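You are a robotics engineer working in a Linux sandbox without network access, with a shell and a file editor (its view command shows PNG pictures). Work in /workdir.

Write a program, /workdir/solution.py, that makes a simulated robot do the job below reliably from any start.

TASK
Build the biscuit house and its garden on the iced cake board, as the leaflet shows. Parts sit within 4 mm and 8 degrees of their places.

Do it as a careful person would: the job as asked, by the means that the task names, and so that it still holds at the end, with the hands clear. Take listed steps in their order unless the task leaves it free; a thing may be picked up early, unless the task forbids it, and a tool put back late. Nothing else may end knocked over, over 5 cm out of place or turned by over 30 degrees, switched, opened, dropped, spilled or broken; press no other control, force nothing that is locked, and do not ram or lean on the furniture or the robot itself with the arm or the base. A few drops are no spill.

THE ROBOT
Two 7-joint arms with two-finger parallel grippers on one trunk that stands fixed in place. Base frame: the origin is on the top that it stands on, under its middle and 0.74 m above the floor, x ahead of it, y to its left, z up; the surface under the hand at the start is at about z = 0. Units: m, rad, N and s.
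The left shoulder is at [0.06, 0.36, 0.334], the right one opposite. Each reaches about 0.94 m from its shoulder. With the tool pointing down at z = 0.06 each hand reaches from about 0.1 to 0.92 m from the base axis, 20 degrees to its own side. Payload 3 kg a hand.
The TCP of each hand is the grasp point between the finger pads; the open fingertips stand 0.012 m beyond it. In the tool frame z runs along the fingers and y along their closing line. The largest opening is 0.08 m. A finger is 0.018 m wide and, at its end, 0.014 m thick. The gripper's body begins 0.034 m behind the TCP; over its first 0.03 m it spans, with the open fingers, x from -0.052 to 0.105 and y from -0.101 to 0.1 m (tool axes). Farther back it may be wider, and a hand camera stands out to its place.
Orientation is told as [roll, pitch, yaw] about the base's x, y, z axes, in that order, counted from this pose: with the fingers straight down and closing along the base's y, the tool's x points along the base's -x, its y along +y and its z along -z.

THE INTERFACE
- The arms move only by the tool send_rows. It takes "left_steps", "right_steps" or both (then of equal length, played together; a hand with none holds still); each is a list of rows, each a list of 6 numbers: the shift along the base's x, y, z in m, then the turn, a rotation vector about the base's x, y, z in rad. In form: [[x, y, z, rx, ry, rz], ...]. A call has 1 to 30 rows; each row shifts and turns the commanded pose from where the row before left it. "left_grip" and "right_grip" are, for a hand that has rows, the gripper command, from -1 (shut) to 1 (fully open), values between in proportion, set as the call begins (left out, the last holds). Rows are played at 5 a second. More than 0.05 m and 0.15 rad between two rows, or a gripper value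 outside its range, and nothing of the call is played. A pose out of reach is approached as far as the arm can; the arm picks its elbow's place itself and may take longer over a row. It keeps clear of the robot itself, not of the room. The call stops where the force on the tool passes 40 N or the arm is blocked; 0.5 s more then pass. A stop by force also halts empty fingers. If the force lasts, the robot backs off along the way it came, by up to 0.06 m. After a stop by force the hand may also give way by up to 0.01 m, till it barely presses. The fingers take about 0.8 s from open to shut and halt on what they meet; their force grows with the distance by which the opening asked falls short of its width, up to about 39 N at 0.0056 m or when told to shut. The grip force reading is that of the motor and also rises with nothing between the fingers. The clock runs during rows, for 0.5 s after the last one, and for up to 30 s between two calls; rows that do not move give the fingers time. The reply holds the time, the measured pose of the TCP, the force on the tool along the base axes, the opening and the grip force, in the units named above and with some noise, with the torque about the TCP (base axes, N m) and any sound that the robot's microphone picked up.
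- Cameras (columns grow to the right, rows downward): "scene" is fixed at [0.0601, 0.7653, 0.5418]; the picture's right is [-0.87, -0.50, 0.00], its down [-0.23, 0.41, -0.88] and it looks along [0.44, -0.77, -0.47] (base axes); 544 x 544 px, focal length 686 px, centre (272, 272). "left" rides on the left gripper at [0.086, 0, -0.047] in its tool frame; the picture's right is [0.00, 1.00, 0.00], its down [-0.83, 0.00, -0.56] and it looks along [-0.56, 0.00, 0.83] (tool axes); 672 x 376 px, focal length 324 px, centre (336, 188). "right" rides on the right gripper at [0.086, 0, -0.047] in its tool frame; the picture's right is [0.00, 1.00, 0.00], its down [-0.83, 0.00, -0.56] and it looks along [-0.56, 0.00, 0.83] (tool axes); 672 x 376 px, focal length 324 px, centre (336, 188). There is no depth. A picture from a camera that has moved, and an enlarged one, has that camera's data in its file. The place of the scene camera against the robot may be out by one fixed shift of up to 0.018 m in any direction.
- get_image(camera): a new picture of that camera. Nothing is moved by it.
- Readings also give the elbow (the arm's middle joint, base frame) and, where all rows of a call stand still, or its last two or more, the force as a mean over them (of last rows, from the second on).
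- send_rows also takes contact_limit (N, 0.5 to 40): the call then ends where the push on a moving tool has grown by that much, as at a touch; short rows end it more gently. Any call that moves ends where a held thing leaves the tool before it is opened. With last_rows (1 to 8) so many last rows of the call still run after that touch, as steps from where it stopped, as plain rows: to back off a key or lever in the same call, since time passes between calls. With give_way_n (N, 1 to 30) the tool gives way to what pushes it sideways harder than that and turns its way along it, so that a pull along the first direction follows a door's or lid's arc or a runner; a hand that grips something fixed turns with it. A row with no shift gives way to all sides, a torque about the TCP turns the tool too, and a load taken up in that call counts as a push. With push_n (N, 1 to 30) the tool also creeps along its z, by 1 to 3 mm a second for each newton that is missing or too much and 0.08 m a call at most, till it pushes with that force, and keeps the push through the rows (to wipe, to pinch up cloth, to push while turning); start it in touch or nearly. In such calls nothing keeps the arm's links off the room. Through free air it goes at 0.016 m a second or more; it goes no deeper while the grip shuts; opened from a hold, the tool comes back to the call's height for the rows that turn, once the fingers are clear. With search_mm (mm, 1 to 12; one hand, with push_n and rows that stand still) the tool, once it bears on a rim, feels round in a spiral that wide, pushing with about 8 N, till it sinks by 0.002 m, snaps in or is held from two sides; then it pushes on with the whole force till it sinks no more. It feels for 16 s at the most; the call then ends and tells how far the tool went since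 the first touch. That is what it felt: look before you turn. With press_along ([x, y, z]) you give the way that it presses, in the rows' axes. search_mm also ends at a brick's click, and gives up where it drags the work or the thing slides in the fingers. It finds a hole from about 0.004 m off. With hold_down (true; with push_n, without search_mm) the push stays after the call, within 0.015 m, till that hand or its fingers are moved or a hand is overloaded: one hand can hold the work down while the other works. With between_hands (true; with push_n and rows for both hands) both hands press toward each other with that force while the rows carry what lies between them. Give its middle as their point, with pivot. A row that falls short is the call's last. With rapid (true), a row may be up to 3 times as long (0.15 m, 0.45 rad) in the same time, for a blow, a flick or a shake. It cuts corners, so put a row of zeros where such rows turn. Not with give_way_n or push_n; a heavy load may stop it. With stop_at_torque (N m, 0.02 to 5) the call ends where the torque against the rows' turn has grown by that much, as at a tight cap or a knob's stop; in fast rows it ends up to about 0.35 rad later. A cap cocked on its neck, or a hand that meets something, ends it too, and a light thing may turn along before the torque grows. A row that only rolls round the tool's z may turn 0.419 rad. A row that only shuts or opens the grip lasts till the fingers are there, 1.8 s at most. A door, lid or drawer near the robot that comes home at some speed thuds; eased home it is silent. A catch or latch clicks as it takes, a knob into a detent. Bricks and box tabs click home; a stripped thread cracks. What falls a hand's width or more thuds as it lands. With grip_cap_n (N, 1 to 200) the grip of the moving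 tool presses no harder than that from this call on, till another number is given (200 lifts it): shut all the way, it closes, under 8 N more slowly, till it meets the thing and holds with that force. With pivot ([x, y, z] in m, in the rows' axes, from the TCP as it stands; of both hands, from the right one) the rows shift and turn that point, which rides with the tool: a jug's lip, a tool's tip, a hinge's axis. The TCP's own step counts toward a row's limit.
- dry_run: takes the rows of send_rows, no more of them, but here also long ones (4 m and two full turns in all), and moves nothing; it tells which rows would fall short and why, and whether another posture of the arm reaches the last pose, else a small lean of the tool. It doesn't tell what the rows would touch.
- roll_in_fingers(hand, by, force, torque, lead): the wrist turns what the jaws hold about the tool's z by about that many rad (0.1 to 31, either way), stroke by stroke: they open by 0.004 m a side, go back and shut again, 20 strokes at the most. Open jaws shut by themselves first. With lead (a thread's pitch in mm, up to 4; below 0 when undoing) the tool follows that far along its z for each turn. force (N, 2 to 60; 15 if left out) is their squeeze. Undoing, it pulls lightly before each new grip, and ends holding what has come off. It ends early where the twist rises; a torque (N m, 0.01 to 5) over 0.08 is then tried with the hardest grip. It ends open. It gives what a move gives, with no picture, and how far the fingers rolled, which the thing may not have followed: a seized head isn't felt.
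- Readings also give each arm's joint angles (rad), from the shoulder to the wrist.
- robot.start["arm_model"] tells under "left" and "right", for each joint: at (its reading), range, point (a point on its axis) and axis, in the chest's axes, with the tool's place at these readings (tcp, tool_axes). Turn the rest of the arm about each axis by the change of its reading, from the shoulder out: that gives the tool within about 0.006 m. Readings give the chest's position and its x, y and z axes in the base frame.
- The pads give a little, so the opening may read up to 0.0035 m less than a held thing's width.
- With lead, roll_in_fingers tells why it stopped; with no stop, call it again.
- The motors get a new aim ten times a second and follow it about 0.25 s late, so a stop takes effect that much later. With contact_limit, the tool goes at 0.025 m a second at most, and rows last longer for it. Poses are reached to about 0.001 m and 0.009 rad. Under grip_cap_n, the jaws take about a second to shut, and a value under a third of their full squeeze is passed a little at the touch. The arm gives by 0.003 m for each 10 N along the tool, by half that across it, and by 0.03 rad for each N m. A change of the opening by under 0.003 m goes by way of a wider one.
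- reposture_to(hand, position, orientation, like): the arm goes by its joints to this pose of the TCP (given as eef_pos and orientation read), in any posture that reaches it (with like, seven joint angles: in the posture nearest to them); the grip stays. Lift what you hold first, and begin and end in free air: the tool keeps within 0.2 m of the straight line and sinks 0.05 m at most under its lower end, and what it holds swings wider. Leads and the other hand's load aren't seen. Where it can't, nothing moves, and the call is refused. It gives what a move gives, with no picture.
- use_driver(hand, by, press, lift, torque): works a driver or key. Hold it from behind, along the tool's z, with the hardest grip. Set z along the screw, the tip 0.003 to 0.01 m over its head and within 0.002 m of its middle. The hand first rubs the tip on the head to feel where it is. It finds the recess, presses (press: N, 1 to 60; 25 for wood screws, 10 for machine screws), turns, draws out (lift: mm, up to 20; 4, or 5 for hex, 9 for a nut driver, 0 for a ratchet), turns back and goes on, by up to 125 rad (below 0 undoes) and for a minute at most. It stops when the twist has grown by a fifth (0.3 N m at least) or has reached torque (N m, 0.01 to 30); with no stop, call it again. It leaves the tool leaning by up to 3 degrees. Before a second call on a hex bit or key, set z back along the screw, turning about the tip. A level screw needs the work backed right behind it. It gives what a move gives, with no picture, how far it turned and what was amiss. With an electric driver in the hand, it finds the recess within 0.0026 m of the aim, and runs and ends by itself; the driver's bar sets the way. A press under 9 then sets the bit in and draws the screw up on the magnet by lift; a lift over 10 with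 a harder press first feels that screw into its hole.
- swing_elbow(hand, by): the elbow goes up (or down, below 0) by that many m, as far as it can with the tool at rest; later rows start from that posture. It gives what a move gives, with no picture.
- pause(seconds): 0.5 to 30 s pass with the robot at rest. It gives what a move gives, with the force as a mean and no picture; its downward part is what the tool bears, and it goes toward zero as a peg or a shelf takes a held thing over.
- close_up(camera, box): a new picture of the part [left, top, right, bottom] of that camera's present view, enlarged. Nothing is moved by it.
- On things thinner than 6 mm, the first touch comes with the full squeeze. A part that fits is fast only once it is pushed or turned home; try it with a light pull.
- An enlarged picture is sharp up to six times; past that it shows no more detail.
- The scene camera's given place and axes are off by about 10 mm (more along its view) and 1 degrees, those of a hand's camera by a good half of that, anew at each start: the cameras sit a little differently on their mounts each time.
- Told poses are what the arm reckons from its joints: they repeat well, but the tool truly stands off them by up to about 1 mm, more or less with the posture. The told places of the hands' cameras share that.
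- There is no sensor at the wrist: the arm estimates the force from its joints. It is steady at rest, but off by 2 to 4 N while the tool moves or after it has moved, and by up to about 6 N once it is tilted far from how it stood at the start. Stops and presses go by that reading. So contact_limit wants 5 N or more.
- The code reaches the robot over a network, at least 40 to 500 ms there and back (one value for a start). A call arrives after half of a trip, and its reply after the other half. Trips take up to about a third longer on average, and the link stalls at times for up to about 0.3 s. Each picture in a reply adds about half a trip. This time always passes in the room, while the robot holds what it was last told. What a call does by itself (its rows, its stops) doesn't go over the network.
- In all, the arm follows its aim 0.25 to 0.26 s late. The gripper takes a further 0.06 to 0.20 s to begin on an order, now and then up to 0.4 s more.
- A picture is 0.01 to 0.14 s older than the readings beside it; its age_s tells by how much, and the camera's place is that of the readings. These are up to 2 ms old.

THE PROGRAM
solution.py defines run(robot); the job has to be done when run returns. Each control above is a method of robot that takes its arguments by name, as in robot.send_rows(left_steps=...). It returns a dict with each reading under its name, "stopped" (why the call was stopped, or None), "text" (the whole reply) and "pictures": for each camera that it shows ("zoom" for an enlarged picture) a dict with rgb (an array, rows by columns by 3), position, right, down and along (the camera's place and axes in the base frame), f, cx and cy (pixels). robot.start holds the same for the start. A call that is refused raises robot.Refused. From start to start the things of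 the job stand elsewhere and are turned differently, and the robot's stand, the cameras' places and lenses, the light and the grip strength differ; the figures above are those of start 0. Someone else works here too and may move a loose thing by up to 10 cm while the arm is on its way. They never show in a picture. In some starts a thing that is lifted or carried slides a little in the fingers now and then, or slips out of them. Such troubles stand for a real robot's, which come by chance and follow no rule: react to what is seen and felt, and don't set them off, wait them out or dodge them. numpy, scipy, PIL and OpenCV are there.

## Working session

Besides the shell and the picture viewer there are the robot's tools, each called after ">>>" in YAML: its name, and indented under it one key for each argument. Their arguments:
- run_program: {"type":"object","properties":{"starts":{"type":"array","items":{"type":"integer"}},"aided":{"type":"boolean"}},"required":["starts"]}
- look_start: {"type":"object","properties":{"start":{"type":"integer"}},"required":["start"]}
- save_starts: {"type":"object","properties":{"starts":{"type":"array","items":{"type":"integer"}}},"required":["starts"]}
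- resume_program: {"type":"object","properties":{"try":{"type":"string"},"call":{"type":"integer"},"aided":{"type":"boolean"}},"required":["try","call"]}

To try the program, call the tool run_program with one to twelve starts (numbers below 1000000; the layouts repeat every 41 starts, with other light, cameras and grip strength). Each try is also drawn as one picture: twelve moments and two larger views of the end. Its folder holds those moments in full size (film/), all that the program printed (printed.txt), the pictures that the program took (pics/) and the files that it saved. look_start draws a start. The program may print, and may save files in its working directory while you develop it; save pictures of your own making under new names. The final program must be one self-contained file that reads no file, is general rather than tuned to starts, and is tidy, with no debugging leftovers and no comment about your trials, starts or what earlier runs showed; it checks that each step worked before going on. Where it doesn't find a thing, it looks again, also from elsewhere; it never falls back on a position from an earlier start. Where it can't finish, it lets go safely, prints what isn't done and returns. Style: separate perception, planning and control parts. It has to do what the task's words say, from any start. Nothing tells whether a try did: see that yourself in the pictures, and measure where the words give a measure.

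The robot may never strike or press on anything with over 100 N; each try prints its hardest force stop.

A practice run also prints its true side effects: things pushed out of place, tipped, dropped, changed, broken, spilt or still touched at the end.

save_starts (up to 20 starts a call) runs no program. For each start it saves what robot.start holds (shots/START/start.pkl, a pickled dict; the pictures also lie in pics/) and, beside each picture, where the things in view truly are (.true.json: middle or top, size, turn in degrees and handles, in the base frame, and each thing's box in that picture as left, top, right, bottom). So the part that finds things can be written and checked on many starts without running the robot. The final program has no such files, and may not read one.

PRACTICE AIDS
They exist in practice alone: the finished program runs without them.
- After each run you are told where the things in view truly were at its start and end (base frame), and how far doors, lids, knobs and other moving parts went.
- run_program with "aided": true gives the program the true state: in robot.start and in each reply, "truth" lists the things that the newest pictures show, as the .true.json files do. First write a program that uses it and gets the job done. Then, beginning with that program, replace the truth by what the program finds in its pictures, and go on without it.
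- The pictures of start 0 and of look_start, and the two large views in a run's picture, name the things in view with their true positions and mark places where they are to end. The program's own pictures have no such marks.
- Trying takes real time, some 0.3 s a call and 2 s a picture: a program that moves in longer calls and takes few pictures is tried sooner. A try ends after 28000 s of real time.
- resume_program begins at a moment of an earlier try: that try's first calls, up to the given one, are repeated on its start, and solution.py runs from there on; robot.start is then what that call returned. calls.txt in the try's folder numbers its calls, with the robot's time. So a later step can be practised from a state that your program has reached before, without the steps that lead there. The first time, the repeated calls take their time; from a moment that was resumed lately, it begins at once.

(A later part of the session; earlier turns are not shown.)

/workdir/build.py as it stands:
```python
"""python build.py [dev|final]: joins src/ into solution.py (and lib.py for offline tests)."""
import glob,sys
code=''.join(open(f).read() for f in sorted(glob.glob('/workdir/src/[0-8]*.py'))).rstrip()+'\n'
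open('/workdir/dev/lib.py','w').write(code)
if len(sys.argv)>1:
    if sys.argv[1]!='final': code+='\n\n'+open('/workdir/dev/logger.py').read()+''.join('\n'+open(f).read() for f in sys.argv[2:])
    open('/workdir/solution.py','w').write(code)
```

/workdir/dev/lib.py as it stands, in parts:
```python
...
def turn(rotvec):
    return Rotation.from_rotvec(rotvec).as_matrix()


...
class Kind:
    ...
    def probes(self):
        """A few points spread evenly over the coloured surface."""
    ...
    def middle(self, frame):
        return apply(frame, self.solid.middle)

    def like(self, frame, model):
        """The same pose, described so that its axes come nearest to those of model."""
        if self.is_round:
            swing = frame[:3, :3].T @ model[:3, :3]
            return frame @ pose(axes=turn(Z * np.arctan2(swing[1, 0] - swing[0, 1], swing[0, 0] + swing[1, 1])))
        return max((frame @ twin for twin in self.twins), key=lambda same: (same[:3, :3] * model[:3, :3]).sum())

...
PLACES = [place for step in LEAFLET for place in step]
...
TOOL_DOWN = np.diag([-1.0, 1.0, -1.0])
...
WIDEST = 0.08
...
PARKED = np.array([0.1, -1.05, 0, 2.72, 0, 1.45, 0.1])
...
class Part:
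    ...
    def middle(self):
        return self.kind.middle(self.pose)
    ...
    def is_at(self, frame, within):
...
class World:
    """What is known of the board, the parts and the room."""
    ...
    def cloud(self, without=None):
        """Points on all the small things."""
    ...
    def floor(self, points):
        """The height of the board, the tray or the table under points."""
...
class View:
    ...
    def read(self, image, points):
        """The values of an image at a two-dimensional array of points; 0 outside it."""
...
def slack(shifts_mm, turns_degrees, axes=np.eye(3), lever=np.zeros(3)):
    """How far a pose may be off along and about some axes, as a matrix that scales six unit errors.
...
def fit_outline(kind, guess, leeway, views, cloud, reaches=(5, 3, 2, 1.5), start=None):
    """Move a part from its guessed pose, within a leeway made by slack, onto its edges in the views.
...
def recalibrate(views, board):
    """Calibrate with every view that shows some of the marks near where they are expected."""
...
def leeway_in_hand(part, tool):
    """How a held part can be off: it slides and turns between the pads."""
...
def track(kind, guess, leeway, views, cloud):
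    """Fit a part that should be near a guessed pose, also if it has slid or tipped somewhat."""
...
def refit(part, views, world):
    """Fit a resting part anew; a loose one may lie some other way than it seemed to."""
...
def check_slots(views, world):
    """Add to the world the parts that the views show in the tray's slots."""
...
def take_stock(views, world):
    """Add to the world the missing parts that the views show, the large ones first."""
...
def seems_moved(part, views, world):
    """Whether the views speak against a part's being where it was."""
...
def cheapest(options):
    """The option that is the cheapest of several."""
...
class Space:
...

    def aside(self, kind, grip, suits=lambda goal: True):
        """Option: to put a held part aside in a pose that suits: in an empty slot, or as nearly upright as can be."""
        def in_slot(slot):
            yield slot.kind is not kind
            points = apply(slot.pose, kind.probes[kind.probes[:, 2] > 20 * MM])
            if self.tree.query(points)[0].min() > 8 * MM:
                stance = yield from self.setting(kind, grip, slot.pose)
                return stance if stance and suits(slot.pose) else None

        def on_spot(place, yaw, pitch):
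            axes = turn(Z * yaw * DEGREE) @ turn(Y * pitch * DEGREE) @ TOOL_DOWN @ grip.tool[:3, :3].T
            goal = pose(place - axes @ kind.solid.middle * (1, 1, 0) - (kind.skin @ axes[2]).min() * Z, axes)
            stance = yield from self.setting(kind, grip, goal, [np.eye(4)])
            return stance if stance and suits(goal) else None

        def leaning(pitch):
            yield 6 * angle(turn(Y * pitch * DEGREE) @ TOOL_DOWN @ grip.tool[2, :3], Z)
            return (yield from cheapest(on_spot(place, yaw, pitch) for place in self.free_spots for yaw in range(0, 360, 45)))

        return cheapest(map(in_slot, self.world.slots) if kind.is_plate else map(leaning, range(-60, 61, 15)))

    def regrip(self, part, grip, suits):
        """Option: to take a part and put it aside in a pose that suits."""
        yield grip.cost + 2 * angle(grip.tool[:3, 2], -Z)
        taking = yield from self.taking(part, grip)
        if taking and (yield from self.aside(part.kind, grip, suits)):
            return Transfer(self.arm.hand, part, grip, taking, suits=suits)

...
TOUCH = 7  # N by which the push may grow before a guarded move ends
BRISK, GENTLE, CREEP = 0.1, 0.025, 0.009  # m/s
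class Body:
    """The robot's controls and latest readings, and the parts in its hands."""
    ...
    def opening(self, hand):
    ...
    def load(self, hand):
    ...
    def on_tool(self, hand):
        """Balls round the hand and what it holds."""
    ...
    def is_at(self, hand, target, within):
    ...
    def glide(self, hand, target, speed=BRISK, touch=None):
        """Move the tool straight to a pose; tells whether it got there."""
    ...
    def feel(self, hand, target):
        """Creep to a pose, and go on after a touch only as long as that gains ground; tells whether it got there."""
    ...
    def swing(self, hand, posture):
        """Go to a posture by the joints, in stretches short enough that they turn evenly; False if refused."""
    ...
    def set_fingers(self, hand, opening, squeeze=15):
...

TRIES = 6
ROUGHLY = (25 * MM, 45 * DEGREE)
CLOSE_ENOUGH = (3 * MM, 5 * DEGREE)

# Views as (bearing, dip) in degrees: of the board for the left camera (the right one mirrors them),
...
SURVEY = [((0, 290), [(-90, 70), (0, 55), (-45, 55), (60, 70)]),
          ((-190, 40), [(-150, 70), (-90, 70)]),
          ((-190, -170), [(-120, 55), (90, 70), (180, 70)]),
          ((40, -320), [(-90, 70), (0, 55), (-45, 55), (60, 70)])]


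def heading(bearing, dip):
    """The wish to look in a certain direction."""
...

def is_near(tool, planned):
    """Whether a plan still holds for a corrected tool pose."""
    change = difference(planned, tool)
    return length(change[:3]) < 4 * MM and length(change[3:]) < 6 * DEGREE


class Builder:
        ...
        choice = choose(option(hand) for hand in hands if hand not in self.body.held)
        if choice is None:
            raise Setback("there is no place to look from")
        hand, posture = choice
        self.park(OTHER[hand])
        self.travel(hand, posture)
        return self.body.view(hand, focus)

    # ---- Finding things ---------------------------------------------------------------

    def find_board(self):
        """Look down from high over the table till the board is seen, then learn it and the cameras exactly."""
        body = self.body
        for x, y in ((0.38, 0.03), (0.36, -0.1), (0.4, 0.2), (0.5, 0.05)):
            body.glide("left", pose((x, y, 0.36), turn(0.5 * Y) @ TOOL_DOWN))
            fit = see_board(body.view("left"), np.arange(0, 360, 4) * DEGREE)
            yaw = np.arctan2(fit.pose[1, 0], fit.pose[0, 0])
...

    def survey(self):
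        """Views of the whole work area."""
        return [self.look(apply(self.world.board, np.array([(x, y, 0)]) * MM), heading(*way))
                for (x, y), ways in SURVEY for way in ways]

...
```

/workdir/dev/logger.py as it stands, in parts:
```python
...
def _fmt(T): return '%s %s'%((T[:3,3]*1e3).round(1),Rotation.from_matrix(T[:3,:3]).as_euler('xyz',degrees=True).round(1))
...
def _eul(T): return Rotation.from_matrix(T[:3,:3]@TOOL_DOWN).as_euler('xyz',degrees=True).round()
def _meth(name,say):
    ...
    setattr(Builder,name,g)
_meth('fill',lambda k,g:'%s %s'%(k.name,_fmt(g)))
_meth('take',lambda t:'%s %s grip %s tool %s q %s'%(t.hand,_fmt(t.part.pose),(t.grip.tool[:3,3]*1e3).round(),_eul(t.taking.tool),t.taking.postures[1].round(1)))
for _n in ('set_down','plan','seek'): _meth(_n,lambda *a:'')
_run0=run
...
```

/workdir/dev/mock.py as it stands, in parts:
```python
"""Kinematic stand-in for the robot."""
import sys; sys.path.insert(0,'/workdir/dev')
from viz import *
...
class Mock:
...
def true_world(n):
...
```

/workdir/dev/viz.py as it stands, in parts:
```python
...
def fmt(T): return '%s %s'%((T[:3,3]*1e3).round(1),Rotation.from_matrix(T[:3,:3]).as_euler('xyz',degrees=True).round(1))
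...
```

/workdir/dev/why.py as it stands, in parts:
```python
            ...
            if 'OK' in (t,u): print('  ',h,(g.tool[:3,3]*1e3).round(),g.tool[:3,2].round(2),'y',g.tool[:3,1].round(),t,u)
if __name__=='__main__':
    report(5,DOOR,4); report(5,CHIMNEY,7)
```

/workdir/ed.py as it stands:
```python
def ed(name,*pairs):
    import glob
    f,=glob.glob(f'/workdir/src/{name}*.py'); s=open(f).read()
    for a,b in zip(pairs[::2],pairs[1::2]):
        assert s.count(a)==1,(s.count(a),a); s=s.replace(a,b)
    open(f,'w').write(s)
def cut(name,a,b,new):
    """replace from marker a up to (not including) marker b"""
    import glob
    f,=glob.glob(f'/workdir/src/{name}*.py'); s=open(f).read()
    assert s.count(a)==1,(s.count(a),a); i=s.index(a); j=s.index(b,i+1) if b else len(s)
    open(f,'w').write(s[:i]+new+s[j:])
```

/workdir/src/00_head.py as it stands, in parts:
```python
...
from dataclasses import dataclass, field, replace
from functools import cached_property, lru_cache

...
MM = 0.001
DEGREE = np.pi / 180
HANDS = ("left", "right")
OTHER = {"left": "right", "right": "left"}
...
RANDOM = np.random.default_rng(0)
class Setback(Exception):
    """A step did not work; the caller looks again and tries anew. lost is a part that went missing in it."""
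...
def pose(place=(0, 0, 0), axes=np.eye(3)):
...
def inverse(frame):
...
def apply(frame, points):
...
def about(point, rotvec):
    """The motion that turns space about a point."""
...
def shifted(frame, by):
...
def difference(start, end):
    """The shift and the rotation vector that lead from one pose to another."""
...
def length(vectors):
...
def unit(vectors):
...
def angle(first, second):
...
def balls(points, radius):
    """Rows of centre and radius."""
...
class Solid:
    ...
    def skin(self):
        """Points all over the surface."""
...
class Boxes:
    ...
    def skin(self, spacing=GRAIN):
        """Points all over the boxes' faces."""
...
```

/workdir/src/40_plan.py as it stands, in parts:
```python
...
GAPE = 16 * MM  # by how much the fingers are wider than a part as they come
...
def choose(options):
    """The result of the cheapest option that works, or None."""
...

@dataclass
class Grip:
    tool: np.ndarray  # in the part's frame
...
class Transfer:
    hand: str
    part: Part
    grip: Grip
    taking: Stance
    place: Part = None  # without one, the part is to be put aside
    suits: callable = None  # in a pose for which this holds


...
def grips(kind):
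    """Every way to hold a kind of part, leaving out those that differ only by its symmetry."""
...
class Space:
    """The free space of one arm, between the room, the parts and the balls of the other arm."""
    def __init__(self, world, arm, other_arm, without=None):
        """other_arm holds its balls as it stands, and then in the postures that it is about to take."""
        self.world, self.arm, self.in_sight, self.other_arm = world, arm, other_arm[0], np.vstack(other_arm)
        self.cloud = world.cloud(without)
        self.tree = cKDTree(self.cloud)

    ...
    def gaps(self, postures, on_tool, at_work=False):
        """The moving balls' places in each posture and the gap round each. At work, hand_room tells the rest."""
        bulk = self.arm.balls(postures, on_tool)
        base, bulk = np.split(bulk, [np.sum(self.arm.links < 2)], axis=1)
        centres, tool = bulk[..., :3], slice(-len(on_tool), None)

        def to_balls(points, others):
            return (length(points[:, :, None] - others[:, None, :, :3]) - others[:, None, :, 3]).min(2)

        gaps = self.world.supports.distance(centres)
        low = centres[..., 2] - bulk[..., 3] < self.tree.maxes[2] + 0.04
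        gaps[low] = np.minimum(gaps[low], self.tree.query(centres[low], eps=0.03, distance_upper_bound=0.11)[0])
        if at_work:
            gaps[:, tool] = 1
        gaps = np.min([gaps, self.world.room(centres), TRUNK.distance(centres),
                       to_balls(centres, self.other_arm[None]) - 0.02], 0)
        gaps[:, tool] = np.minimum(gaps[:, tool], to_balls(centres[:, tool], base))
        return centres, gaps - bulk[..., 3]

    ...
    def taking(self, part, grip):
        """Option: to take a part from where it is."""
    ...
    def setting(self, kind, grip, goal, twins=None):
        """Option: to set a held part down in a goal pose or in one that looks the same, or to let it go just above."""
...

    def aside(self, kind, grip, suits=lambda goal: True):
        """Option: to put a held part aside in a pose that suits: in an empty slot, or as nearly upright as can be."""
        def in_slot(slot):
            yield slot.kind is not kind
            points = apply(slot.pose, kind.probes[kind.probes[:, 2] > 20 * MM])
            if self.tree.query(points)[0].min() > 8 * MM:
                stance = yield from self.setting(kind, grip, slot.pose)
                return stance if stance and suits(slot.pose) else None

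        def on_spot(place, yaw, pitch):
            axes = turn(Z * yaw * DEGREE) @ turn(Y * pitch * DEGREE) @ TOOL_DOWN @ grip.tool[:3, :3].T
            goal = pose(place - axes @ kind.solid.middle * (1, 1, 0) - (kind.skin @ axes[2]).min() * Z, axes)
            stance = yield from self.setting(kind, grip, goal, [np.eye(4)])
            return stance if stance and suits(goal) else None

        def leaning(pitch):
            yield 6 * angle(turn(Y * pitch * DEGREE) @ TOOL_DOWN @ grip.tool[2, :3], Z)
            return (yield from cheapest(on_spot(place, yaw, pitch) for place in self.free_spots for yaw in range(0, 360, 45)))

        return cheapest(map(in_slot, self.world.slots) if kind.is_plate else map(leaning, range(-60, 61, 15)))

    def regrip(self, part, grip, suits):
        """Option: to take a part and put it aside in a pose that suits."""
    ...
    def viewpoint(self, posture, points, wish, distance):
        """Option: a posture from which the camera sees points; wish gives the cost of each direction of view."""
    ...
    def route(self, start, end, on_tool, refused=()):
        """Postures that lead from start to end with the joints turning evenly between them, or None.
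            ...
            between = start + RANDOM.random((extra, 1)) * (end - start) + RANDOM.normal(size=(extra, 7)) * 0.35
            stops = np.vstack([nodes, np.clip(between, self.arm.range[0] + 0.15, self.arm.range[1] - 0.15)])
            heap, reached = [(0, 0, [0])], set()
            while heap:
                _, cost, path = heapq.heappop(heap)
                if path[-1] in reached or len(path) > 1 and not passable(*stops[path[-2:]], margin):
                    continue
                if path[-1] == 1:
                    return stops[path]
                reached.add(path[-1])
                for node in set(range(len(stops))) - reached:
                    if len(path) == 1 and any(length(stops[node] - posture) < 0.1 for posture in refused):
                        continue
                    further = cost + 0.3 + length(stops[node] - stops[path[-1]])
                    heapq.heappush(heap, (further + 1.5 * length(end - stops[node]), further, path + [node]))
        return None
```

View /tmp/a.png

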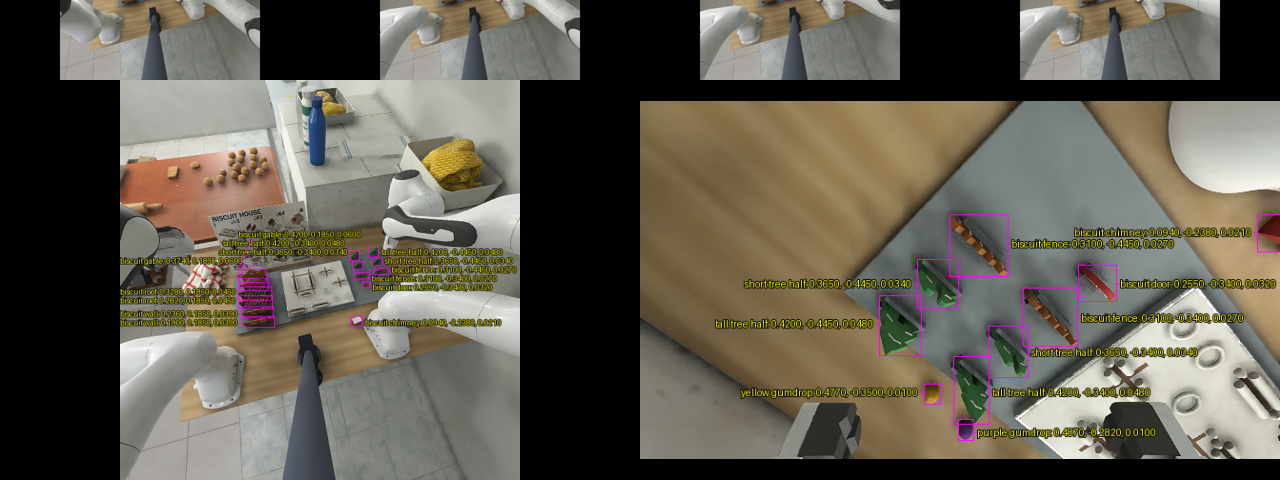

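```bash
cd /workdir; cat > /tmp/e.py <<'E'
from ed import *
ed('40','''        self.world, self.arm, self.in_sight, self.other_arm = world, arm, other_arm[0], np.vstack(other_arm)
''','''        self.world, self.arm, self.in_sight = world, arm, other_arm[0]
        column = np.sum(arm.links == 0)
        self.other_arm = np.vstack([other_arm[0, :column], *(other_arm[:, column:] + (0, 0, 0, 0.02))])
''','''self.other_arm[None]) - 0.02], 0)''','''self.other_arm[None])], 0)''',
'''    suits: callable = None  # in a pose for which this holds
''','''    suits: callable = anyhow  # in a pose for which this holds
''',
'''@dataclass
class Grip:''','''def anyhow(goal):
    return True


@dataclass
class Grip:''',
'suits=lambda goal: True):','suits):')
s=open('src/40_plan.py').read().rstrip('\n')+'''


def plan_transfer(spaces, place):
    """Choose a part, a hand and a grip that fill a place, or else that put the part where it is better taken from.

    spaces holds, for each part that may be used, the free spaces of both arms without it.
    """
    def direct(parts):
        return choose(space.transfer(stand_in, grip, place) for part, stand_in in parts
                      for space in spaces[part] for grip in grips(place.kind))

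    def is_better(part, verdicts, goal):
        tilt, key = angle(goal[:3, 2], Z), tuple(np.round(goal[:2, 3], 2))
        if not part.kind.is_plate and angle(part.pose[:3, 2], Z) > 50 * DEGREE:
            return tilt < angle(part.pose[:3, 2], Z) - 50 * DEGREE
        if tilt < 20 * DEGREE and key not in verdicts:
            verdicts[key] = direct([(part, Part(part.kind, goal))])
        return tilt < 20 * DEGREE and verdicts[key]

    suits = {part: partial(is_better, part, {}) for part in spaces}
    return direct(zip(spaces, spaces)) or choose(space.regrip(part, grip, suits[part]) for part in spaces
                                                 for space in spaces[part] for grip in grips(place.kind))


def plan_removal(spaces, part):
    """Choose a hand and a grip that take a part well away from where it is."""
    return choose(space.regrip(part, grip, lambda goal: length(part.kind.middle(goal) - part.middle) > 0.08)
                  for space in spaces for grip in grips(part.kind))


def lies_over(upper, lower):
    """Whether one part or place is in the way of another that goes straight up or down."""
    near = cKDTree(lower.skin[:, :2]).query(upper.skin[:, :2], distance_upper_bound=3 * MM)[0] < np.inf
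    return (upper.skin[near, 2] > lower.skin[:, 2].min()).any()


'''
open('src/40_plan.py','w').write(s)
ed('00','cached_property, lru_cache','cached_property, lru_cache, partial')
ed('60','''TRIES = 6
ROUGHLY = (25 * MM, 45 * DEGREE)
CLOSE_ENOUGH = (3 * MM, 5 * DEGREE)
''','''TRIES = 10
# How far a part may be from its place: as a rule, as the task allows, and to count as being there at all.
WELL, ALLOWED, ROUGHLY = (2.8 * MM, 5 * DEGREE), (4 * MM, 8 * DEGREE), (20 * MM, 35 * DEGREE)
''')
cut('60','def is_near(','    # ---- Finding things','''def new_side(part, views):
    """The wish to see a part across the lines of sight of some views, and a plate's face if they do not show it."""
    lines = np.reshape([unit(part.middle - view.eye) for view in views], (-1, 3))
    face = part.pose[:3, 1] * part.kind.is_plate

    def wish(along):
        edge_on = 1 - np.abs(lines @ face).max(initial=abs(along @ face))
        return 2 * ((lines @ along) ** 2).max(initial=0) + 5 * edge_on ** 2 + (along[2] + 0.5) ** 2

    return wish


class Builder:
    """Does the job step by step, and checks each step by sight and by touch."""

    def __init__(self, robot):
        self.body = Body(robot)
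        self.world = None
        self.transfer = None  # the one under way
        self.busy = {}  # for a hand that is at work, the postures that its arm is about to pass through
        self.last_seen = None  # where a part went missing
        self.tries = Counter()  # for each place

    # ---- Getting about ----------------------------------------------------------------

    def space(self, hand, without=None, other_parked=True):
        body, other = self.body, OTHER[hand]
        postures = [PARKED if other_parked and other not in self.busy else body.posture(other), *self.busy.get(other, [])]
        other_arm = body.arms[other].balls(np.array(postures), body.on_tool(other))
        return Space(self.world, body.arms[hand], other_arm, without or body.load(hand))

    def travel(self, hand, posture):
        """Bring an arm to a posture by a free route."""
        body, refused = self.body, []
        if np.abs(body.posture(hand) - posture).max() < 0.02:
            return
        space = self.space(hand, other_parked=False)
        while len(refused) < TRIES and (route := space.route(body.posture(hand), posture, body.on_tool(hand), refused)):
            for stop in route:
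                if not body.swing(hand, stop):
                    refused.append(stop)
                    break
            else:
                return
        raise Setback(f"there is no free route for the {hand} arm")

    def is_parked(self, hand):
        return np.abs(self.body.posture(hand) - PARKED).max() < 0.15

    def park(self, hand):
        if hand not in self.busy and not self.is_parked(hand):
            self.travel(hand, PARKED)

    def look(self, points, wish, distance=0.3, hands=HANDS, focus=None):
        """A view of points from a free hand, from the direction that best meets a wish."""
        def option(hand):
            yield 0.3 * self.is_parked(hand)
            return (yield from self.space(hand).viewpoint(self.body.posture(hand), points, wish, distance))

        choice = choose(option(hand) for hand in hands if hand not in self.busy)
        if choice is None:
            raise Setback("there is no place to look from")
        hand, posture = choice
        self.park(OTHER[hand])
        self.travel(hand, posture)
        return self.body.view(hand, focus)

    def come_to(self, hand, stance):
        self.busy = {hand: []}
        self.park(OTHER[hand])
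        self.travel(hand, stance.postures[0])
        self.busy = {hand: list(stance.postures)}

''')
cut('60','    def survey(self)',None,'''    def survey(self, spots):
        return [self.look(apply(self.world.board, np.array([(x, y, 0)]) * MM), heading(*way))
                for (x, y), ways in spots for way in ways]

    def explore(self):
        views = self.find_board() + self.survey(SURVEY)
        self.world = World(recalibrate(views, self.world.board))
        check_slots(views, self.world)
        take_stock(views, self.world)

    def review(self, views):
        """Measure again, or count as missing, each part that the views do not show as it was."""
        for part in [part for part in self.world.parts if seems_moved(part, views, self.world)]:
            if not self.measure(part, []):
                self.world.parts.remove(part)
                self.last_seen = part.middle

    def seek(self):
        """Look for the missing parts: round where one was last seen, then everywhere."""
        world, views = self.world, []
        if self.last_seen is not None:
            below, first = apply(inverse(world.board), self.last_seen)[:2] / MM, RANDOM.uniform(0, 90)
            views = self.survey([(below, [(first + bearing, 65) for bearing in range(0, 360, 90)])])
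            take_stock(views, world)
        if world.missing():
            aslant = RANDOM.uniform(-40, 40)
            views += self.survey([(at, [(bearing + aslant, dip) for bearing, dip in ways]) for at, ways in SURVEY + INSPECTION])
            take_stock(views, world)
        self.review(views)

    def measure(self, part, views):
        """Bring a part's pose up to date, adding views from other sides till it is certain; tells whether it is there."""
        hand = next((hand for hand in HANDS if self.body.load(hand) is part), None)
        for count in range(2, 5):
            while len(views) < count:
                views = views + [self.look(part.points, new_side(part, views), 0.23, focus=part.points)]
            if hand:
                leeway = leeway_in_hand(part, self.body.tool(hand))
                fit = track(part.kind, part.pose, leeway, views, self.world.cloud(part))
            else:
                fit = refit(part, views, self.world)
            if fit.certain:
                break
        if fit.good:
            part.pose = part.kind.like(fit.pose, part.pose)
        return fit.good

    def confirm(self, part, views):
        if not self.measure(part, views):
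            raise Setback(f"the {part.kind.name} is not where it was", part)

    # ---- Taking and setting down ------------------------------------------------------

    def take(self, transfer):
        body, hand, part, stance = self.body, transfer.hand, transfer.part, transfer.taking
        planned, tool = part.pose, stance.tool
        body.set_fingers(hand, stance.opening)
        self.come_to(hand, stance)
        view = body.view(hand, part.points)
        fit = fit_outline(part.kind, part.pose, slack((2, 2, 0.7), 0.5), [view], self.world.cloud(part))
        if not (fit.good and part.is_at(fit.pose, WELL)):
            self.confirm(part, [view])
            if not part.is_at(planned, WELL):
                raise Setback("it is not quite where it was")
        body.glide(hand, shifted(tool, 0.6 * stance.way_in), GENTLE)
        arrived = body.feel(hand, tool)
        if arrived:
            body.set_fingers(hand, 0, part.kind.squeeze)
        if not arrived or abs(body.opening(hand) - transfer.grip.width) > 3.5 * MM:
            self.withdraw(hand, stance.opening, stance.way_in)
            self.confirm(part, [body.view(hand, part.points)])
            raise Setback("the fingers did not get round it")
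        body.held[hand] = part, replace(transfer.grip, tool=inverse(planned) @ tool)
        body.glide(hand, shifted(tool, stance.way_out), GENTLE)

    def withdraw(self, hand, opening, way):
        self.body.held.pop(hand, None)
        self.body.set_fingers(hand, opening)
        self.body.glide(hand, shifted(self.body.tool(hand), way), GENTLE)

    def choose_setting(self, transfer):
        """The stance in which to set the held part in its place, or else to put it aside."""
        space, (part, grip) = self.space(transfer.hand), self.body.held[transfer.hand]
        stance = transfer.place and choose([space.setting(part.kind, grip, transfer.place.pose)])
        for suits in (transfer.suits, anyhow):
            stance = stance or choose([space.aside(part.kind, grip, suits)])
        if not stance:
            self.let_go(transfer.hand)
            raise Setback("it could not be set on its foot as it was held", part)
        return stance

    def set_down(self, transfer):
        body, hand, part, kind = self.body, transfer.hand, transfer.part, transfer.part.kind
        stance, grip = self.choose_setting(transfer), body.held[hand][1]
        release = stance.tool @ inverse(grip.tool)
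        self.come_to(hand, stance)
        self.measure(part, [body.view(hand, part.points)])
        grip.tool = inverse(part.pose) @ body.tool(hand)
        tool = kind.like(release, part.pose) @ grip.tool
        change = difference(stance.tool, tool)
        if length(change[:3]) > 4 * MM or length(change[3:]) > 6 * DEGREE:
            raise Setback("it has slid in the fingers")
        body.glide(hand, shifted(tool, (kind.sinks + 6) * MM * Z), GENTLE)
        if not body.glide(hand, tool, CREEP, TOUCH) and not body.is_at(hand, stance.goal @ grip.tool, 4 * MM):
            body.glide(hand, shifted(tool, stance.way_in), GENTLE)
            for other in list(self.world.parts):
                if other is not part and lies_over(part, other):
                    self.confirm(other, [])
            raise Setback("it met something on the way down")
        self.withdraw(hand, stance.opening, stance.way_out)
        part.pose = stance.goal
        self.confirm(part, [body.view(side, part.points) for side in HANDS])

    def let_go(self, hand):
        """Lower what a hand holds onto a free spot, till it touches, and leave it there."""
        body, (part, grip) = self.body, self.body.held[hand]
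        stance = choose([self.space(hand).laying(part.kind, grip, anyhow)])
        if stance:
            self.come_to(hand, stance)
        height = (part.skin[:, 2] - self.world.floor(part.skin)).min()
        body.glide(hand, shifted(body.tool(hand), -height * Z), CREEP, TOUCH)
        self.withdraw(hand, min(grip.width + GAPE, WIDEST), 0.08 * Z)

    # ---- The leaflet's steps ----------------------------------------------------------

    def sitting(self, place, within):
        """The part that sits at a place, or None."""
        return next((part for part in self.world.parts if part.kind is place.kind and part.is_at(place.pose, within)
                     and part not in map(self.body.load, HANDS)), None)

    def spare(self):
        """The parts that sit at no place."""
        used = [self.sitting(place, ROUGHLY) for place in self.world.places]
        return [part for part in self.world.parts if part not in used]

    def built_on(self, place):
        """The last of the parts that were set on top of a place, or None."""
        later = [other for step in self.world.steps[::-1] for other in step
                 if place not in step and self.world.places.index(other) > self.world.places.index(place)]
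        for other in later:
            if (part := self.sitting(other, ROUGHLY)) and lies_over(other, place):
                return self.built_on(other) or part
        return None

    def is_filled(self, place):
        lenient = self.tries[place] > 3 or self.built_on(place)
        return self.sitting(place, ALLOWED if lenient else WELL)

    def open_places(self):
        """The places still to fill in the first step that is not done."""
        steps = ([place for place in step if not self.is_filled(place)] for step in self.world.steps)
        return next(filter(None, steps), [])

    def plan(self, place):
        """The next transfer that serves to fill a place."""
        def spaces(part):
            return [self.space(hand, part) for hand in HANDS]

        there, spare = self.sitting(place, ROUGHLY), self.spare()
        parts = [there] if there else [part for part in spare if part.kind is place.kind]
        obstacle = self.built_on(place) or next((part for part in spare if lies_over(part, place)), None)
        parts = [obstacle] if obstacle else parts
        for part in parts:
            if part in spare and not part.stands:
                self.confirm(part, [])
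        if obstacle and obstacle.kind is not place.kind:
            return plan_removal(spaces(obstacle), obstacle)
        transfer = plan_transfer({part: spaces(part) for part in parts}, place)
        for gap, other in sorted(((length(other.middle - part.middle), other) for other in spare for part in parts + [place]
                                  if other not in parts and not other.stands), key=lambda pair: pair[0]):
            transfer = transfer or gap < 0.1 and plan_removal(spaces(other), other)
        return transfer

    def advance(self, places):
        """Make one try at filling one of the places."""
        self.busy = {hand: [] for hand in self.body.held}
        if self.busy and self.transfer.place not in places:
            self.transfer.place = None
        place = self.busy and self.transfer.place or min(places, key=self.tries.__getitem__)
        self.tries[place] += 1
        if not self.busy:
            if self.world.missing():
                self.seek()
            self.transfer = self.plan(place)
            if not self.transfer:
                raise Setback(f"no {place.kind.name} can be brought to its place")
            self.take(self.transfer)
        self.set_down(self.transfer)

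    def build(self):
        self.explore()
        for _ in range(3):
            while (places := self.open_places()) and max(self.tries[place] for place in places) < TRIES:
                try:
                    self.advance(places)
                except Setback as setback:
                    print(f"At the {places[0].kind.name}: {setback}.")
                    if setback.lost:
                        self.world.parts.remove(setback.lost)
                        self.last_seen = setback.lost.middle
            if places:
                raise Setback("too many tries have failed")
            self.busy = {}
            self.review(self.survey(INSPECTION))
            if not self.open_places():
                return

    def stand_back(self):
        for hand in list(self.body.held):
            self.let_go(hand)
        self.busy = {}
        for hand in HANDS if self.world else ():
            self.park(hand)

    def not_done(self):
        if self.world is None:
            return [kind.name for kind, _ in PLACES]
        return [place.kind.name for place in self.world.places if not self.sitting(place, ALLOWED)]


def run(robot):
    builder = Builder(robot)
    for stage in (builder.build, builder.stand_back):
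        try:
            stage()
        except (Setback, robot.Refused) as trouble:
            print(f"Stopped: {trouble}.")
    missing = builder.not_done()
    print(f"Not in its place: {', '.join(missing)}." if missing else "The house and its garden are built.")
''')
ed('60','''          ((40, -320), [(-90, 70), (0, 55), (-45, 55), (60, 70)])]
''','''          ((40, -320), [(-90, 70), (0, 55), (-45, 55), (60, 70)])]
INSPECTION = [((10, 40), [(-90, 45), (0, 40)]), ((0, -50), [(0, 70), (80, 45)])]
''')
ed('40','''                    return stops[path]
''','''                    return list(stops[path[1:]])
''')
# dev logger
s=open('dev/logger.py').read()
s=s.replace("_meth('fill',lambda k,g:'%s %s'%(k.name,_fmt(g)))","_meth('advance',lambda p:'%s %d'%(p[0].kind.name,len(p)))\n_meth('come_to',lambda h,s:'%s %s %s goal %s'%(h,(s.tool[:3,3]*1e3).round(1),_eul(s.tool),s.goal is not None and _fmt(s.goal)))")
s=s.replace("('set_down','plan','seek')","('seek','review','let_go')")
open('dev/logger.py','w').write(s)
E
python - < /tmp/e.py; python build.py; cat > dev/plans.py <<'E'
import sys,time; sys.path.insert(0,'/workdir/dev')
from mock import *
verbose='-v' in sys.argv
e=lambda T:Rotation.from_matrix(T[:3,:3]@TOOL_DOWN).as_euler('xyz',degrees=True).round()
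def settle(kind,T,W):
    if kind.is_plate: return T
    t=angle(T[:3,2],Z); want=0 if t<50*DEGREE else 96*DEGREE
    T=about(kind.middle(T),unit(np.cross(T[:3,2],Z))*(t-want))@T; sk=apply(T,kind.skin); return shifted(T,-(sk[:,2]-W.floor(sk)).min()*Z)
def sim(b,tag):
    W=b.world; b.confirm=lambda *a:None
    for k in W.missing(): W.parts.append(Part(k,[p for p in W.places if p.kind is k][0].pose))
    while places:=b.open_places():
        pl=min(places,key=b.tries.__getitem__); b.tries[pl]+=1; t=time.time(); plan=b.plan(pl) if b.tries[pl]<6 else None
        if not plan:
            p=[p for p in b.spare() if p.kind is pl.kind][0]; print(tag,pl.kind.name,'NO PLAN %.1fs'%(time.time()-t),fmt(p.pose),flush=True); p.pose=pl.pose; continue
        p=plan.part; b.body.held[plan.hand]=p,replace(plan.grip,tool=inverse(p.pose)@plan.taking.tool); st=b.choose_setting(plan); b.body.held.clear()
        if verbose or not plan.place or time.time()-t>8: print(tag,'%-16s %5s %.1fs'%(p.kind.name,plan.hand,time.time()-t),p.pose[:2,3].round(2),(plan.grip.tool[:3,3]*1e3).round(),'take',e(plan.taking.tool),'set',e(st.tool),'' if plan.place else 'ASIDE %s tilt %.0f'%(st.goal[:3,3].round(3),angle(st.goal[:3,2],Z)/DEGREE),flush=True)
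        p.pose=st.goal if plan.place else settle(p.kind,st.goal,W)
if __name__=='__main__':
  for n in [int(a) for a in sys.argv[1:] if a[0]!='-']:
    b=Builder(Mock(n)); b.world=true_world(n); sim(b,n)
E
time python dev/plans.py 0 -v | sed -E 's/ +/ /g'; time python dev/plans.py 5 7 11 16 37 | sed -E 's/ +/ /g'
```

```text
0 wall right 0.3s [0.24 0.29] [26. 0. 49.] take [ 0. 15. -90.] set [ 0. 15. 180.] 
0 wall right 0.2s [0.29 0.29] [26. 0. 49.] take [ 0. -15. 90.] set [ 0. -15. -0.] 
0 gable left 0.2s [0.42 0.29] [24. 0. 69.] take [-0. 30. 90.] set [ 0. 30. -90.] 
0 gable left 0.7s [0.47 0.29] [ 0. 0. 84.] take [ 0. 0. -90.] set [ 0. 0. -90.] ASIDE [0.424 0.285 0.01 ] tilt 0
0 gable left 0.1s [0.42 0.28] [24. 0. 69.] take [-0. 30. 90.] set [ 0. 30. -90.] 
0 door NO PLAN 8.0s [ 305. -240. 10.] [ 0. 0. 90.]
0 chimney left 0.2s [0.39 0.06] [ 0. 0. 29.] take [ 0. 0. -0.] set [ 0. 0. 135.] ASIDE [ 0.185 -0.005 -0. ] tilt 0
0 roof left 0.5s [0.38 0.29] [ 1. 0. 61.] take [ 0. 15. -90.] set [-51. 10. -12.] 
0 roof left 0.6s [0.33 0.29] [63. 0. 33.] take [ 0. 45. 90.] set [-59. 27. 143.] 
0 chimney left 0.1s [ 0.18 -0. ] [ 0. 0. 29.] take [ 0. 0. 135.] set [ 0. 0. -0.] 
0 short tree half right 0.6s [ 0.42 -0.24] [ 0. 0. 44.] take [ 0. 0. 90.] set [ 0. 0. 90.] 
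0 short tree half right 0.5s [ 0.42 -0.34] [ 0. 0. 44.] take [ 0. 0. 90.] set [ 0. 0. 90.] 
0 tall tree half left 0.3s [ 0.47 -0.24] [ 0. 0. 63.] take [ 0. 0. -90.] set [ 0. 0. 180.] 
0 tall tree half right 0.1s [ 0.47 -0.34] [ 0. 0. 63.] take [ 0. 0. 90.] set [0. 0. 0.] 
0 fence right 1.0s [ 0.36 -0.24] [26. 0. 31.] take [ 0. 0. 90.] set [ 0. 0. 90.] 
0 fence left 0.3s [ 0.36 -0.34] [ 4. 0. 29.] take [-0. 30. 90.] set [ 0. 30. -90.] 
0 orange gumdrop right 1.3s [ 0.5 -0.43] [ 2. 0. 19.] take [-0. 15. 72.] set [-0. 15. 45.] 
0 purple gumdrop right 1.5s [ 0.51 -0.39] [ 2. 0. 19.] take [ 0. 15. 6.] set [ 0. 15. 0.] 
5 door right 4.5s [ 0.26 -0.34] [ 0. -1. 27.] take [ 0. 30. -0.] set [ 0. 30. -0.] ASIDE [0.374 0.185 0.01 ] tilt 0
5 roof NO PLAN 33.8s [328. 185. 10.] [ 0. 0. 90.]
5 chimney NO PLAN 3.5s [ 94. -238. 0.] [ 0. 0. -80.]
7 yellow gumdrop NO PLAN 8.1s [ 559.4 -238.7 3.5] [ 96. 0. -82.]
11 orange gumdrop NO PLAN 6.8s [ 194.5 -342.7 5.9] [ 122. 0. -146.]
16 yellow gumdrop right 1.7s [ 0.52 -0.34] [ 0. 0. 19.] take [ 0. 0. 31.] set [ 0. 0. -45.] ASIDE [0.355 0.085 0.01 ] tilt 0
16 chimney NO PLAN 1.4s [ 517.6 -401.2 2.9] [ 17. -0. -125.]
37 purple gumdrop right 8.2s [ 0.18 -0.23] [-6. 0. 4.] take [ 0. 45. 93.] set [ 0. -15. 90.] ASIDE [0.175 0.177 0.014] tilt 120
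37 purple gumdrop NO PLAN 33.7s [175. 175.6 9.5] [ 101.9 59.5 -169.7]
real	0m17.811s
user	0m17.532s
sys	0m0.400s

real	2m34.962s
user	2m31.710s
sys	0m3.408s
```

```bash
cd /workdir; cat > /tmp/e.py <<'E'
from ed import *
cut('40','    def aside(','    def regrip(','''    def laying(self, kind, grip, suits):
        """Option: to put a held part on a free spot in a pose that suits, as nearly upright as can be."""
        def on_spot(point, yaw, pitch):
            axes = turn(Z * yaw * DEGREE) @ turn(Y * pitch * DEGREE) @ TOOL_DOWN @ grip.tool[:3, :3].T
            goal = pose(point - axes @ kind.solid.middle * (1, 1, 0) - (kind.skin @ axes[2]).min() * Z, axes)
            stance = yield from self.setting(kind, grip, goal, [np.eye(4)])
            return stance if stance and suits(goal) else None

        def leaning(pitch):
            yield 6 * angle(turn(Y * pitch * DEGREE) @ TOOL_DOWN @ grip.tool[2, :3], Z)
            return (yield from cheapest(on_spot(point, yaw, pitch) for point in self.free_spots for yaw in range(0, 360, 45)))

        return cheapest(map(leaning, range(-60, 61, 15)))

    def aside(self, kind, grip, suits):
        """Option: to put a held part aside in a pose that suits; a plate goes into an empty slot."""
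        def in_slot(slot):
            yield slot.kind is not kind
            points = apply(slot.pose, kind.probes[kind.probes[:, 2] > 20 * MM])
            if self.tree.query(points)[0].min() > 8 * MM:
                stance = yield from self.setting(kind, grip, slot.pose)
                return stance if stance and suits(slot.pose) else None

        return cheapest(map(in_slot, self.world.slots)) if kind.is_plate else self.laying(kind, grip, suits)

''')
s=open('dev/plans.py').read()
s=s.replace("    for k in W.missing(): W.parts.append(Part(k,[p for p in W.places if p.kind is k][0].pose))\n","")
s=s.replace("        pl=min(places,key=b.tries.__getitem__); b.tries","        pl=min(places,key=b.tries.__getitem__)\n        if pl.kind in W.missing(): W.parts.append(Part(pl.kind,pl.pose)); continue\n        b.tries")
open('dev/plans.py','w').write(s)
E
python - < /tmp/e.py; python build.py; python build.py dev; python dev/plans.py 0 -v | sed -E 's/ +/ /g' | head -7; python -m pyflakes dev/lib.py 2>&1 | head
```

```text
0 wall right 0.4s [0.24 0.29] [ 1. 0. 49.] take [ 0. 15. -90.] set [ 0. 15. 180.] 
0 wall right 0.9s [0.29 0.29] [26. 0. 49.] take [ 0. 15. -90.] set [ 0. 15. 180.] 
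0 gable left 0.2s [0.42 0.29] [ 0. 0. 84.] take [ 0. 0. 90.] set [ 0. 0. -90.] 
0 gable left 0.1s [0.47 0.29] [ 0. 0. 84.] take [ 0. 0. -90.] set [ 0. 0. -90.] 
0 door right 0.3s [ 0.3 -0.24] [ 0. -3. 29.] take [ 0. 30. -0.] set [ 0. 30. 180.] 
0 roof left 0.5s [0.38 0.29] [ 1. 0. 61.] take [ 0. 15. -90.] set [-51. 10. 168.] 
0 roof left 1.0s [0.33 0.29] [66. 0. 48.] take [-0. 60. 90.] set [ 67. 34. -127.] 
python3.13: No module named pyflakes
```

>>> run_program:
  starts: [0,1,2]
  aided: true

```text
start 0: the program ran to its end; ended at 1348 s after 589 calls; force stops 0; side effects: none; picture: runs/012_start0/film.png
truly, at the start (base frame, m): biscuit wall middle [0.24, 0.285, 0.039], turned -90.0 degrees; biscuit roof middle [0.332, 0.285, 0.045], turned -90.0 degrees; biscuit gable middle [0.424, 0.285, 0.06], turned -90.0 degrees; biscuit fence middle [0.36, -0.24, 0.027], turned -90.0 degrees; short tree half middle [0.415, -0.24, 0.034], turned -90.0 degrees; tall tree half middle [0.47, -0.24, 0.048], turned -90.0 degrees; biscuit wall middle [0.286, 0.285, 0.039], turned -90.0 degrees; biscuit roof middle [0.378, 0.285, 0.045], turned -90.0 degrees; biscuit gable middle [0.47, 0.285, 0.06], turned -90.0 degrees; biscuit fence middle [0.36, -0.345, 0.027], turned -90.0 degrees; short tree half middle [0.415, -0.345, 0.034], turned -90.0 degrees; tall tree half middle [0.47, -0.345, 0.048], turned -90.0 degrees; biscuit door middle [0.305, -0.24, 0.032], turned -90.0 degrees; purple gumdrop middle [0.507, -0.389, 0.01], turned 66.0 degrees; orange gumdrop middle [0.496, -0.431, 0.01], turned -63.0 degrees; biscuit house leaflet middle [0.622, 0.198, 0.133], turned -93.0 degrees
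truly, at the end (base frame, m): biscuit wall middle [0.39, 0.015, 0.052], turned -180.0 degrees; biscuit roof middle [0.39, 0.025, 0.101], turned 0.0 degrees; biscuit gable middle [0.435, 0.055, 0.073], turned 90.0 degrees; biscuit fence middle [0.257, 0.11, 0.04], turned -89.0 degrees; short tree half middle [0.423, -0.07, 0.047], turned -90.0 degrees; tall tree half middle [0.349, -0.12, 0.061], turned -180.0 degrees; biscuit wall middle [0.39, 0.095, 0.052], turned 180.0 degrees; biscuit roof middle [0.39, 0.085, 0.101], turned 180.0 degrees; biscuit gable middle [0.346, 0.055, 0.073], turned -90.0 degrees; biscuit fence middle [0.258, 0.0, 0.04], turned 90.0 degrees; short tree half middle [0.35, -0.12, 0.047], turned -89.0 degrees; tall tree half middle [0.423, -0.069, 0.061], turned 1.0 degrees; biscuit door middle [0.326, 0.056, 0.045], turned 90.0 degrees; biscuit chimney middle [0.389, 0.055, 0.137], turned -90.0 degrees; yellow gumdrop middle [0.32, -0.044, 0.033], turned -25.0 degrees; purple gumdrop middle [0.27, -0.082, 0.033], turned -36.0 degrees
At the door: it met something on the way down.
At the orange gumdrop: the orange gumdrop is not where it was.
At the orange gumdrop: there is no free route for the right arm.
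At the orange gumdrop: there is no free route for the right arm.
At the orange gumdrop: there is no free route for the right arm.
At the orange gumdrop: there is no free route for the right arm.
At the orange gumdrop: there is no free route for the right arm.
At the orange gumdrop: there is no free route for the right arm.
At the orange gumdrop: there is no free route for the right arm.
At the orange gumdrop: there is no free route for the right arm.
At the orange gumdrop: there is no free route for the right arm.
Stopped: too many tries have failed.
Not in its place: orange gumdrop.
calls 589 views 140 clock 1347.6 cpu 221

start 1: the program ran to its end; ended at 1071 s after 491 calls; force stops 0; side effects: none; picture: runs/012_start1/film.png
truly, at the start (base frame, m): biscuit wall middle [0.24, 0.285, 0.039], turned -90.0 degrees; biscuit roof middle [0.332, 0.285, 0.045], turned -90.0 degrees; biscuit gable middle [0.424, 0.285, 0.06], turned -90.0 degrees; biscuit fence middle [0.36, -0.24, 0.027], turned -90.0 degrees; short tree half middle [0.415, -0.24, 0.034], turned -90.0 degrees; tall tree half middle [0.47, -0.24, 0.048], turned -90.0 degrees; biscuit wall middle [0.286, 0.285, 0.039], turned -90.0 degrees; biscuit roof middle [0.378, 0.285, 0.045], turned -90.0 degrees; biscuit gable middle [0.47, 0.285, 0.06], turned -90.0 degrees; biscuit fence middle [0.36, -0.345, 0.027], turned -90.0 degrees; short tree half middle [0.415, -0.345, 0.034], turned -90.0 degrees; tall tree half middle [0.47, -0.345, 0.048], turned -90.0 degrees; biscuit door middle [0.305, -0.24, 0.032], turned -90.0 degrees; biscuit chimney middle [0.278, -0.443, 0.021], turned -91.0 degrees; yellow gumdrop middle [0.181, -0.377, 0.01], turned 38.0 degrees; purple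 gumdrop middle [0.168, -0.126, 0.01], turned 170.0 degrees
truly, at the end (base frame, m): biscuit wall middle [0.391, 0.015, 0.052], turned -179.0 degrees; biscuit roof middle [0.391, 0.025, 0.102], turned 0.0 degrees; biscuit gable middle [0.435, 0.055, 0.073], turned 90.0 degrees; biscuit fence middle [0.257, 0.11, 0.04], turned -90.0 degrees; short tree half middle [0.35, -0.12, 0.047], turned -90.0 degrees; tall tree half middle [0.423, -0.071, 0.061], turned -179.0 degrees; biscuit wall middle [0.391, 0.094, 0.052], turned -180.0 degrees; biscuit roof middle [0.391, 0.085, 0.102], turned -180.0 degrees; biscuit gable middle [0.347, 0.055, 0.073], turned -90.0 degrees; biscuit fence middle [0.257, 0.0, 0.04], turned 90.0 degrees; short tree half middle [0.423, -0.07, 0.047], turned -90.0 degrees; tall tree half middle [0.351, -0.119, 0.061], turned 180.0 degrees; biscuit door middle [0.325, 0.055, 0.045], turned 90.0 degrees; biscuit chimney middle [0.39, 0.055, 0.138], turned 90.0 degrees; yellow gumdrop middle [0.181, -0.377, 0.01], turned 38.0 degrees; purple gumdrop middle [0.168, -0.126, 0.01], turned 170.0 degrees
At the short tree half: it met something on the way down.
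At the orange gumdrop: there is no place to look from.
At the orange gumdrop: there is no place to look from.
At the orange gumdrop: there is no place to look from.
At the orange gumdrop: there is no place to look from.
At the orange gumdrop: there is no place to look from.
At the orange gumdrop: there is no place to look from.
At the orange gumdrop: there is no place to look from.
At the orange gumdrop: there is no place to look from.
At the orange gumdrop: there is no place to look from.
At the orange gumdrop: there is no place to look from.
Stopped: too many tries have failed.
Not in its place: orange gumdrop, purple gumdrop, yellow gumdrop.
calls 490 views 118 clock 1071.0 cpu 148

start 2: the program ran to its end; ended at 1244 s after 582 calls; force stops 0; side effects: none; picture: runs/012_start2/film.png
truly, at the start (base frame, m): biscuit wall middle [0.24, 0.285, 0.039], turned -90.0 degrees; biscuit roof middle [0.332, 0.285, 0.045], turned -90.0 degrees; biscuit gable middle [0.424, 0.285, 0.06], turned -90.0 degrees; biscuit fence middle [0.36, -0.24, 0.027], turned -90.0 degrees; short tree half middle [0.415, -0.24, 0.034], turned -90.0 degrees; tall tree half middle [0.47, -0.24, 0.048], turned -90.0 degrees; biscuit wall middle [0.286, 0.285, 0.039], turned -90.0 degrees; biscuit roof middle [0.378, 0.285, 0.045], turned -90.0 degrees; biscuit gable middle [0.47, 0.285, 0.06], turned -90.0 degrees; biscuit fence middle [0.36, -0.345, 0.027], turned -90.0 degrees; short tree half middle [0.415, -0.345, 0.034], turned -90.0 degrees; tall tree half middle [0.47, -0.345, 0.048], turned -90.0 degrees; biscuit door middle [0.305, -0.24, 0.032], turned -90.0 degrees; biscuit chimney middle [0.327, -0.369, 0.031], turned 86.0 degrees; yellow gumdrop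 middle [0.472, -0.435, 0.01], turned -117.0 degrees; purple gumdrop middle [0.541, -0.224, 0.01], turned 117.0 degrees
truly, at the end (base frame, m): biscuit wall middle [0.39, 0.015, 0.052], turned -180.0 degrees; biscuit roof middle [0.39, 0.025, 0.101], turned 0.0 degrees; biscuit gable middle [0.434, 0.055, 0.073], turned 90.0 degrees; biscuit fence middle [0.257, 0.11, 0.04], turned -90.0 degrees; short tree half middle [0.35, -0.121, 0.047], turned -90.0 degrees; tall tree half middle [0.423, -0.07, 0.061], turned 180.0 degrees; biscuit wall middle [0.39, 0.095, 0.052], turned -180.0 degrees; biscuit roof middle [0.39, 0.085, 0.101], turned -180.0 degrees; biscuit gable middle [0.346, 0.055, 0.073], turned -90.0 degrees; biscuit fence middle [0.257, 0.0, 0.04], turned 90.0 degrees; short tree half middle [0.422, -0.07, 0.047], turned -90.0 degrees; tall tree half middle [0.35, -0.12, 0.061], turned 180.0 degrees; biscuit door middle [0.326, 0.055, 0.045], turned 90.0 degrees; biscuit chimney middle [0.391, 0.055, 0.138], turned 90.0 degrees; yellow gumdrop middle [0.32, -0.045, 0.033], turned 89.0 degrees; purple gumdrop middle [0.27, -0.084, 0.033], turned -28.0 degrees
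At the fence: there is no free route for the right arm.
The house and its garden are built.
calls 582 views 140 clock 1243.5 cpu 139
```

```bash
cd /workdir; python -c "
from PIL import Image
im=Image.open('runs/012_start2/film.png'); im.crop((0,600,1280,1000)).save('/tmp/a.png')"; for s in 0 1 2; do echo == $s; grep -E "!! advance|search" runs/012_start$s/log.txt | sed -E 's/ +/ /g' | cut -c1-150 | head -9; done
```

```text
== 0
[63 94s cpu19] search chimney [ 169.6 -219.7 -0.6] [ 0.1 -0.2 26.4] sup 0.99 n 610 rough 0.27 doubt 0.40
[63 94s cpu21] search orange gumdrop [ 495.3 -431.4 0. ] [-0.1 -0. -1.2] sup 1.00 n 180 rough 0.14 doubt 1.95
[63 94s cpu23] search purple gumdrop [ 506.6 -389.5 0. ] [-0. -0. -3.4] sup 0.84 n 108 rough 0.38 doubt 2.78
[63 94s cpu27] search yellow gumdrop [ 193.5 -137.1 -0.2] [-0.1 0. 2.9] sup 0.96 n 278 rough 0.24 doubt 1.60
[174 371s cpu36] !! advance it met something on the way down
[428 910s cpu77] !! advance the orange gumdrop is not where it was
[438 932s cpu82] search orange gumdrop [ 506. -520.4 -0.1] [-0. -0. 1.] sup 1.00 n 182 rough 0.14 doubt 1.61
[533 1154s cpu139] !! advance there is no free route for the right arm
[540 1178s cpu149] !! advance there is no free route for the right arm
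== 1
[63 93s cpu18] search chimney [ 277.4 -442.3 -0.1] [ -0.6 0.4 -90.3] sup 1.00 n 477 rough 0.20 doubt 0.49
[63 93s cpu20] search orange gumdrop [ 510.4 -391.1 -0. ] [-0. 0. -8.2] sup 0.94 n 131 rough 0.27 doubt 2.47
[63 93s cpu23] search purple gumdrop [ 167.8 -126. 0.3] [-0. -0. 10.6] sup 1.00 n 264 rough 0.16 doubt 1.42
[63 93s cpu26] search yellow gumdrop [ 180.7 -377.2 -0.1] [-0.1 -0. 3.7] sup 0.98 n 273 rough 0.21 doubt 1.58
[324 679s cpu72] !! advance it met something on the way down
[463 989s cpu102] !! advance there is no place to look from
[465 995s cpu107] !! advance there is no place to look from
[467 1001s cpu112] !! advance there is no place to look from
[469 1008s cpu117] !! advance there is no place to look from
== 2
[63 92s cpu18] search chimney [ 326.6 -368.8 9.8] [ 0.1 -0.4 86.2] sup 1.00 n 584 rough 0.22 doubt 0.42
[63 92s cpu20] search orange gumdrop [ 521.9 -287.7 0.1] [-0. -0. 1.5] sup 1.00 n 172 rough 0.14 doubt 1.90
[63 92s cpu23] search purple gumdrop [ 541. -224.6 0.1] [-0. -0. -5.1] sup 1.00 n 219 rough 0.14 doubt 1.78
[63 92s cpu25] search yellow gumdrop [ 471.6 -435.5 0.1] [-0. 0. 2.8] sup 0.98 n 180 rough 0.19 doubt 1.88
[364 759s cpu65] !! advance there is no free route for the right arm
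```

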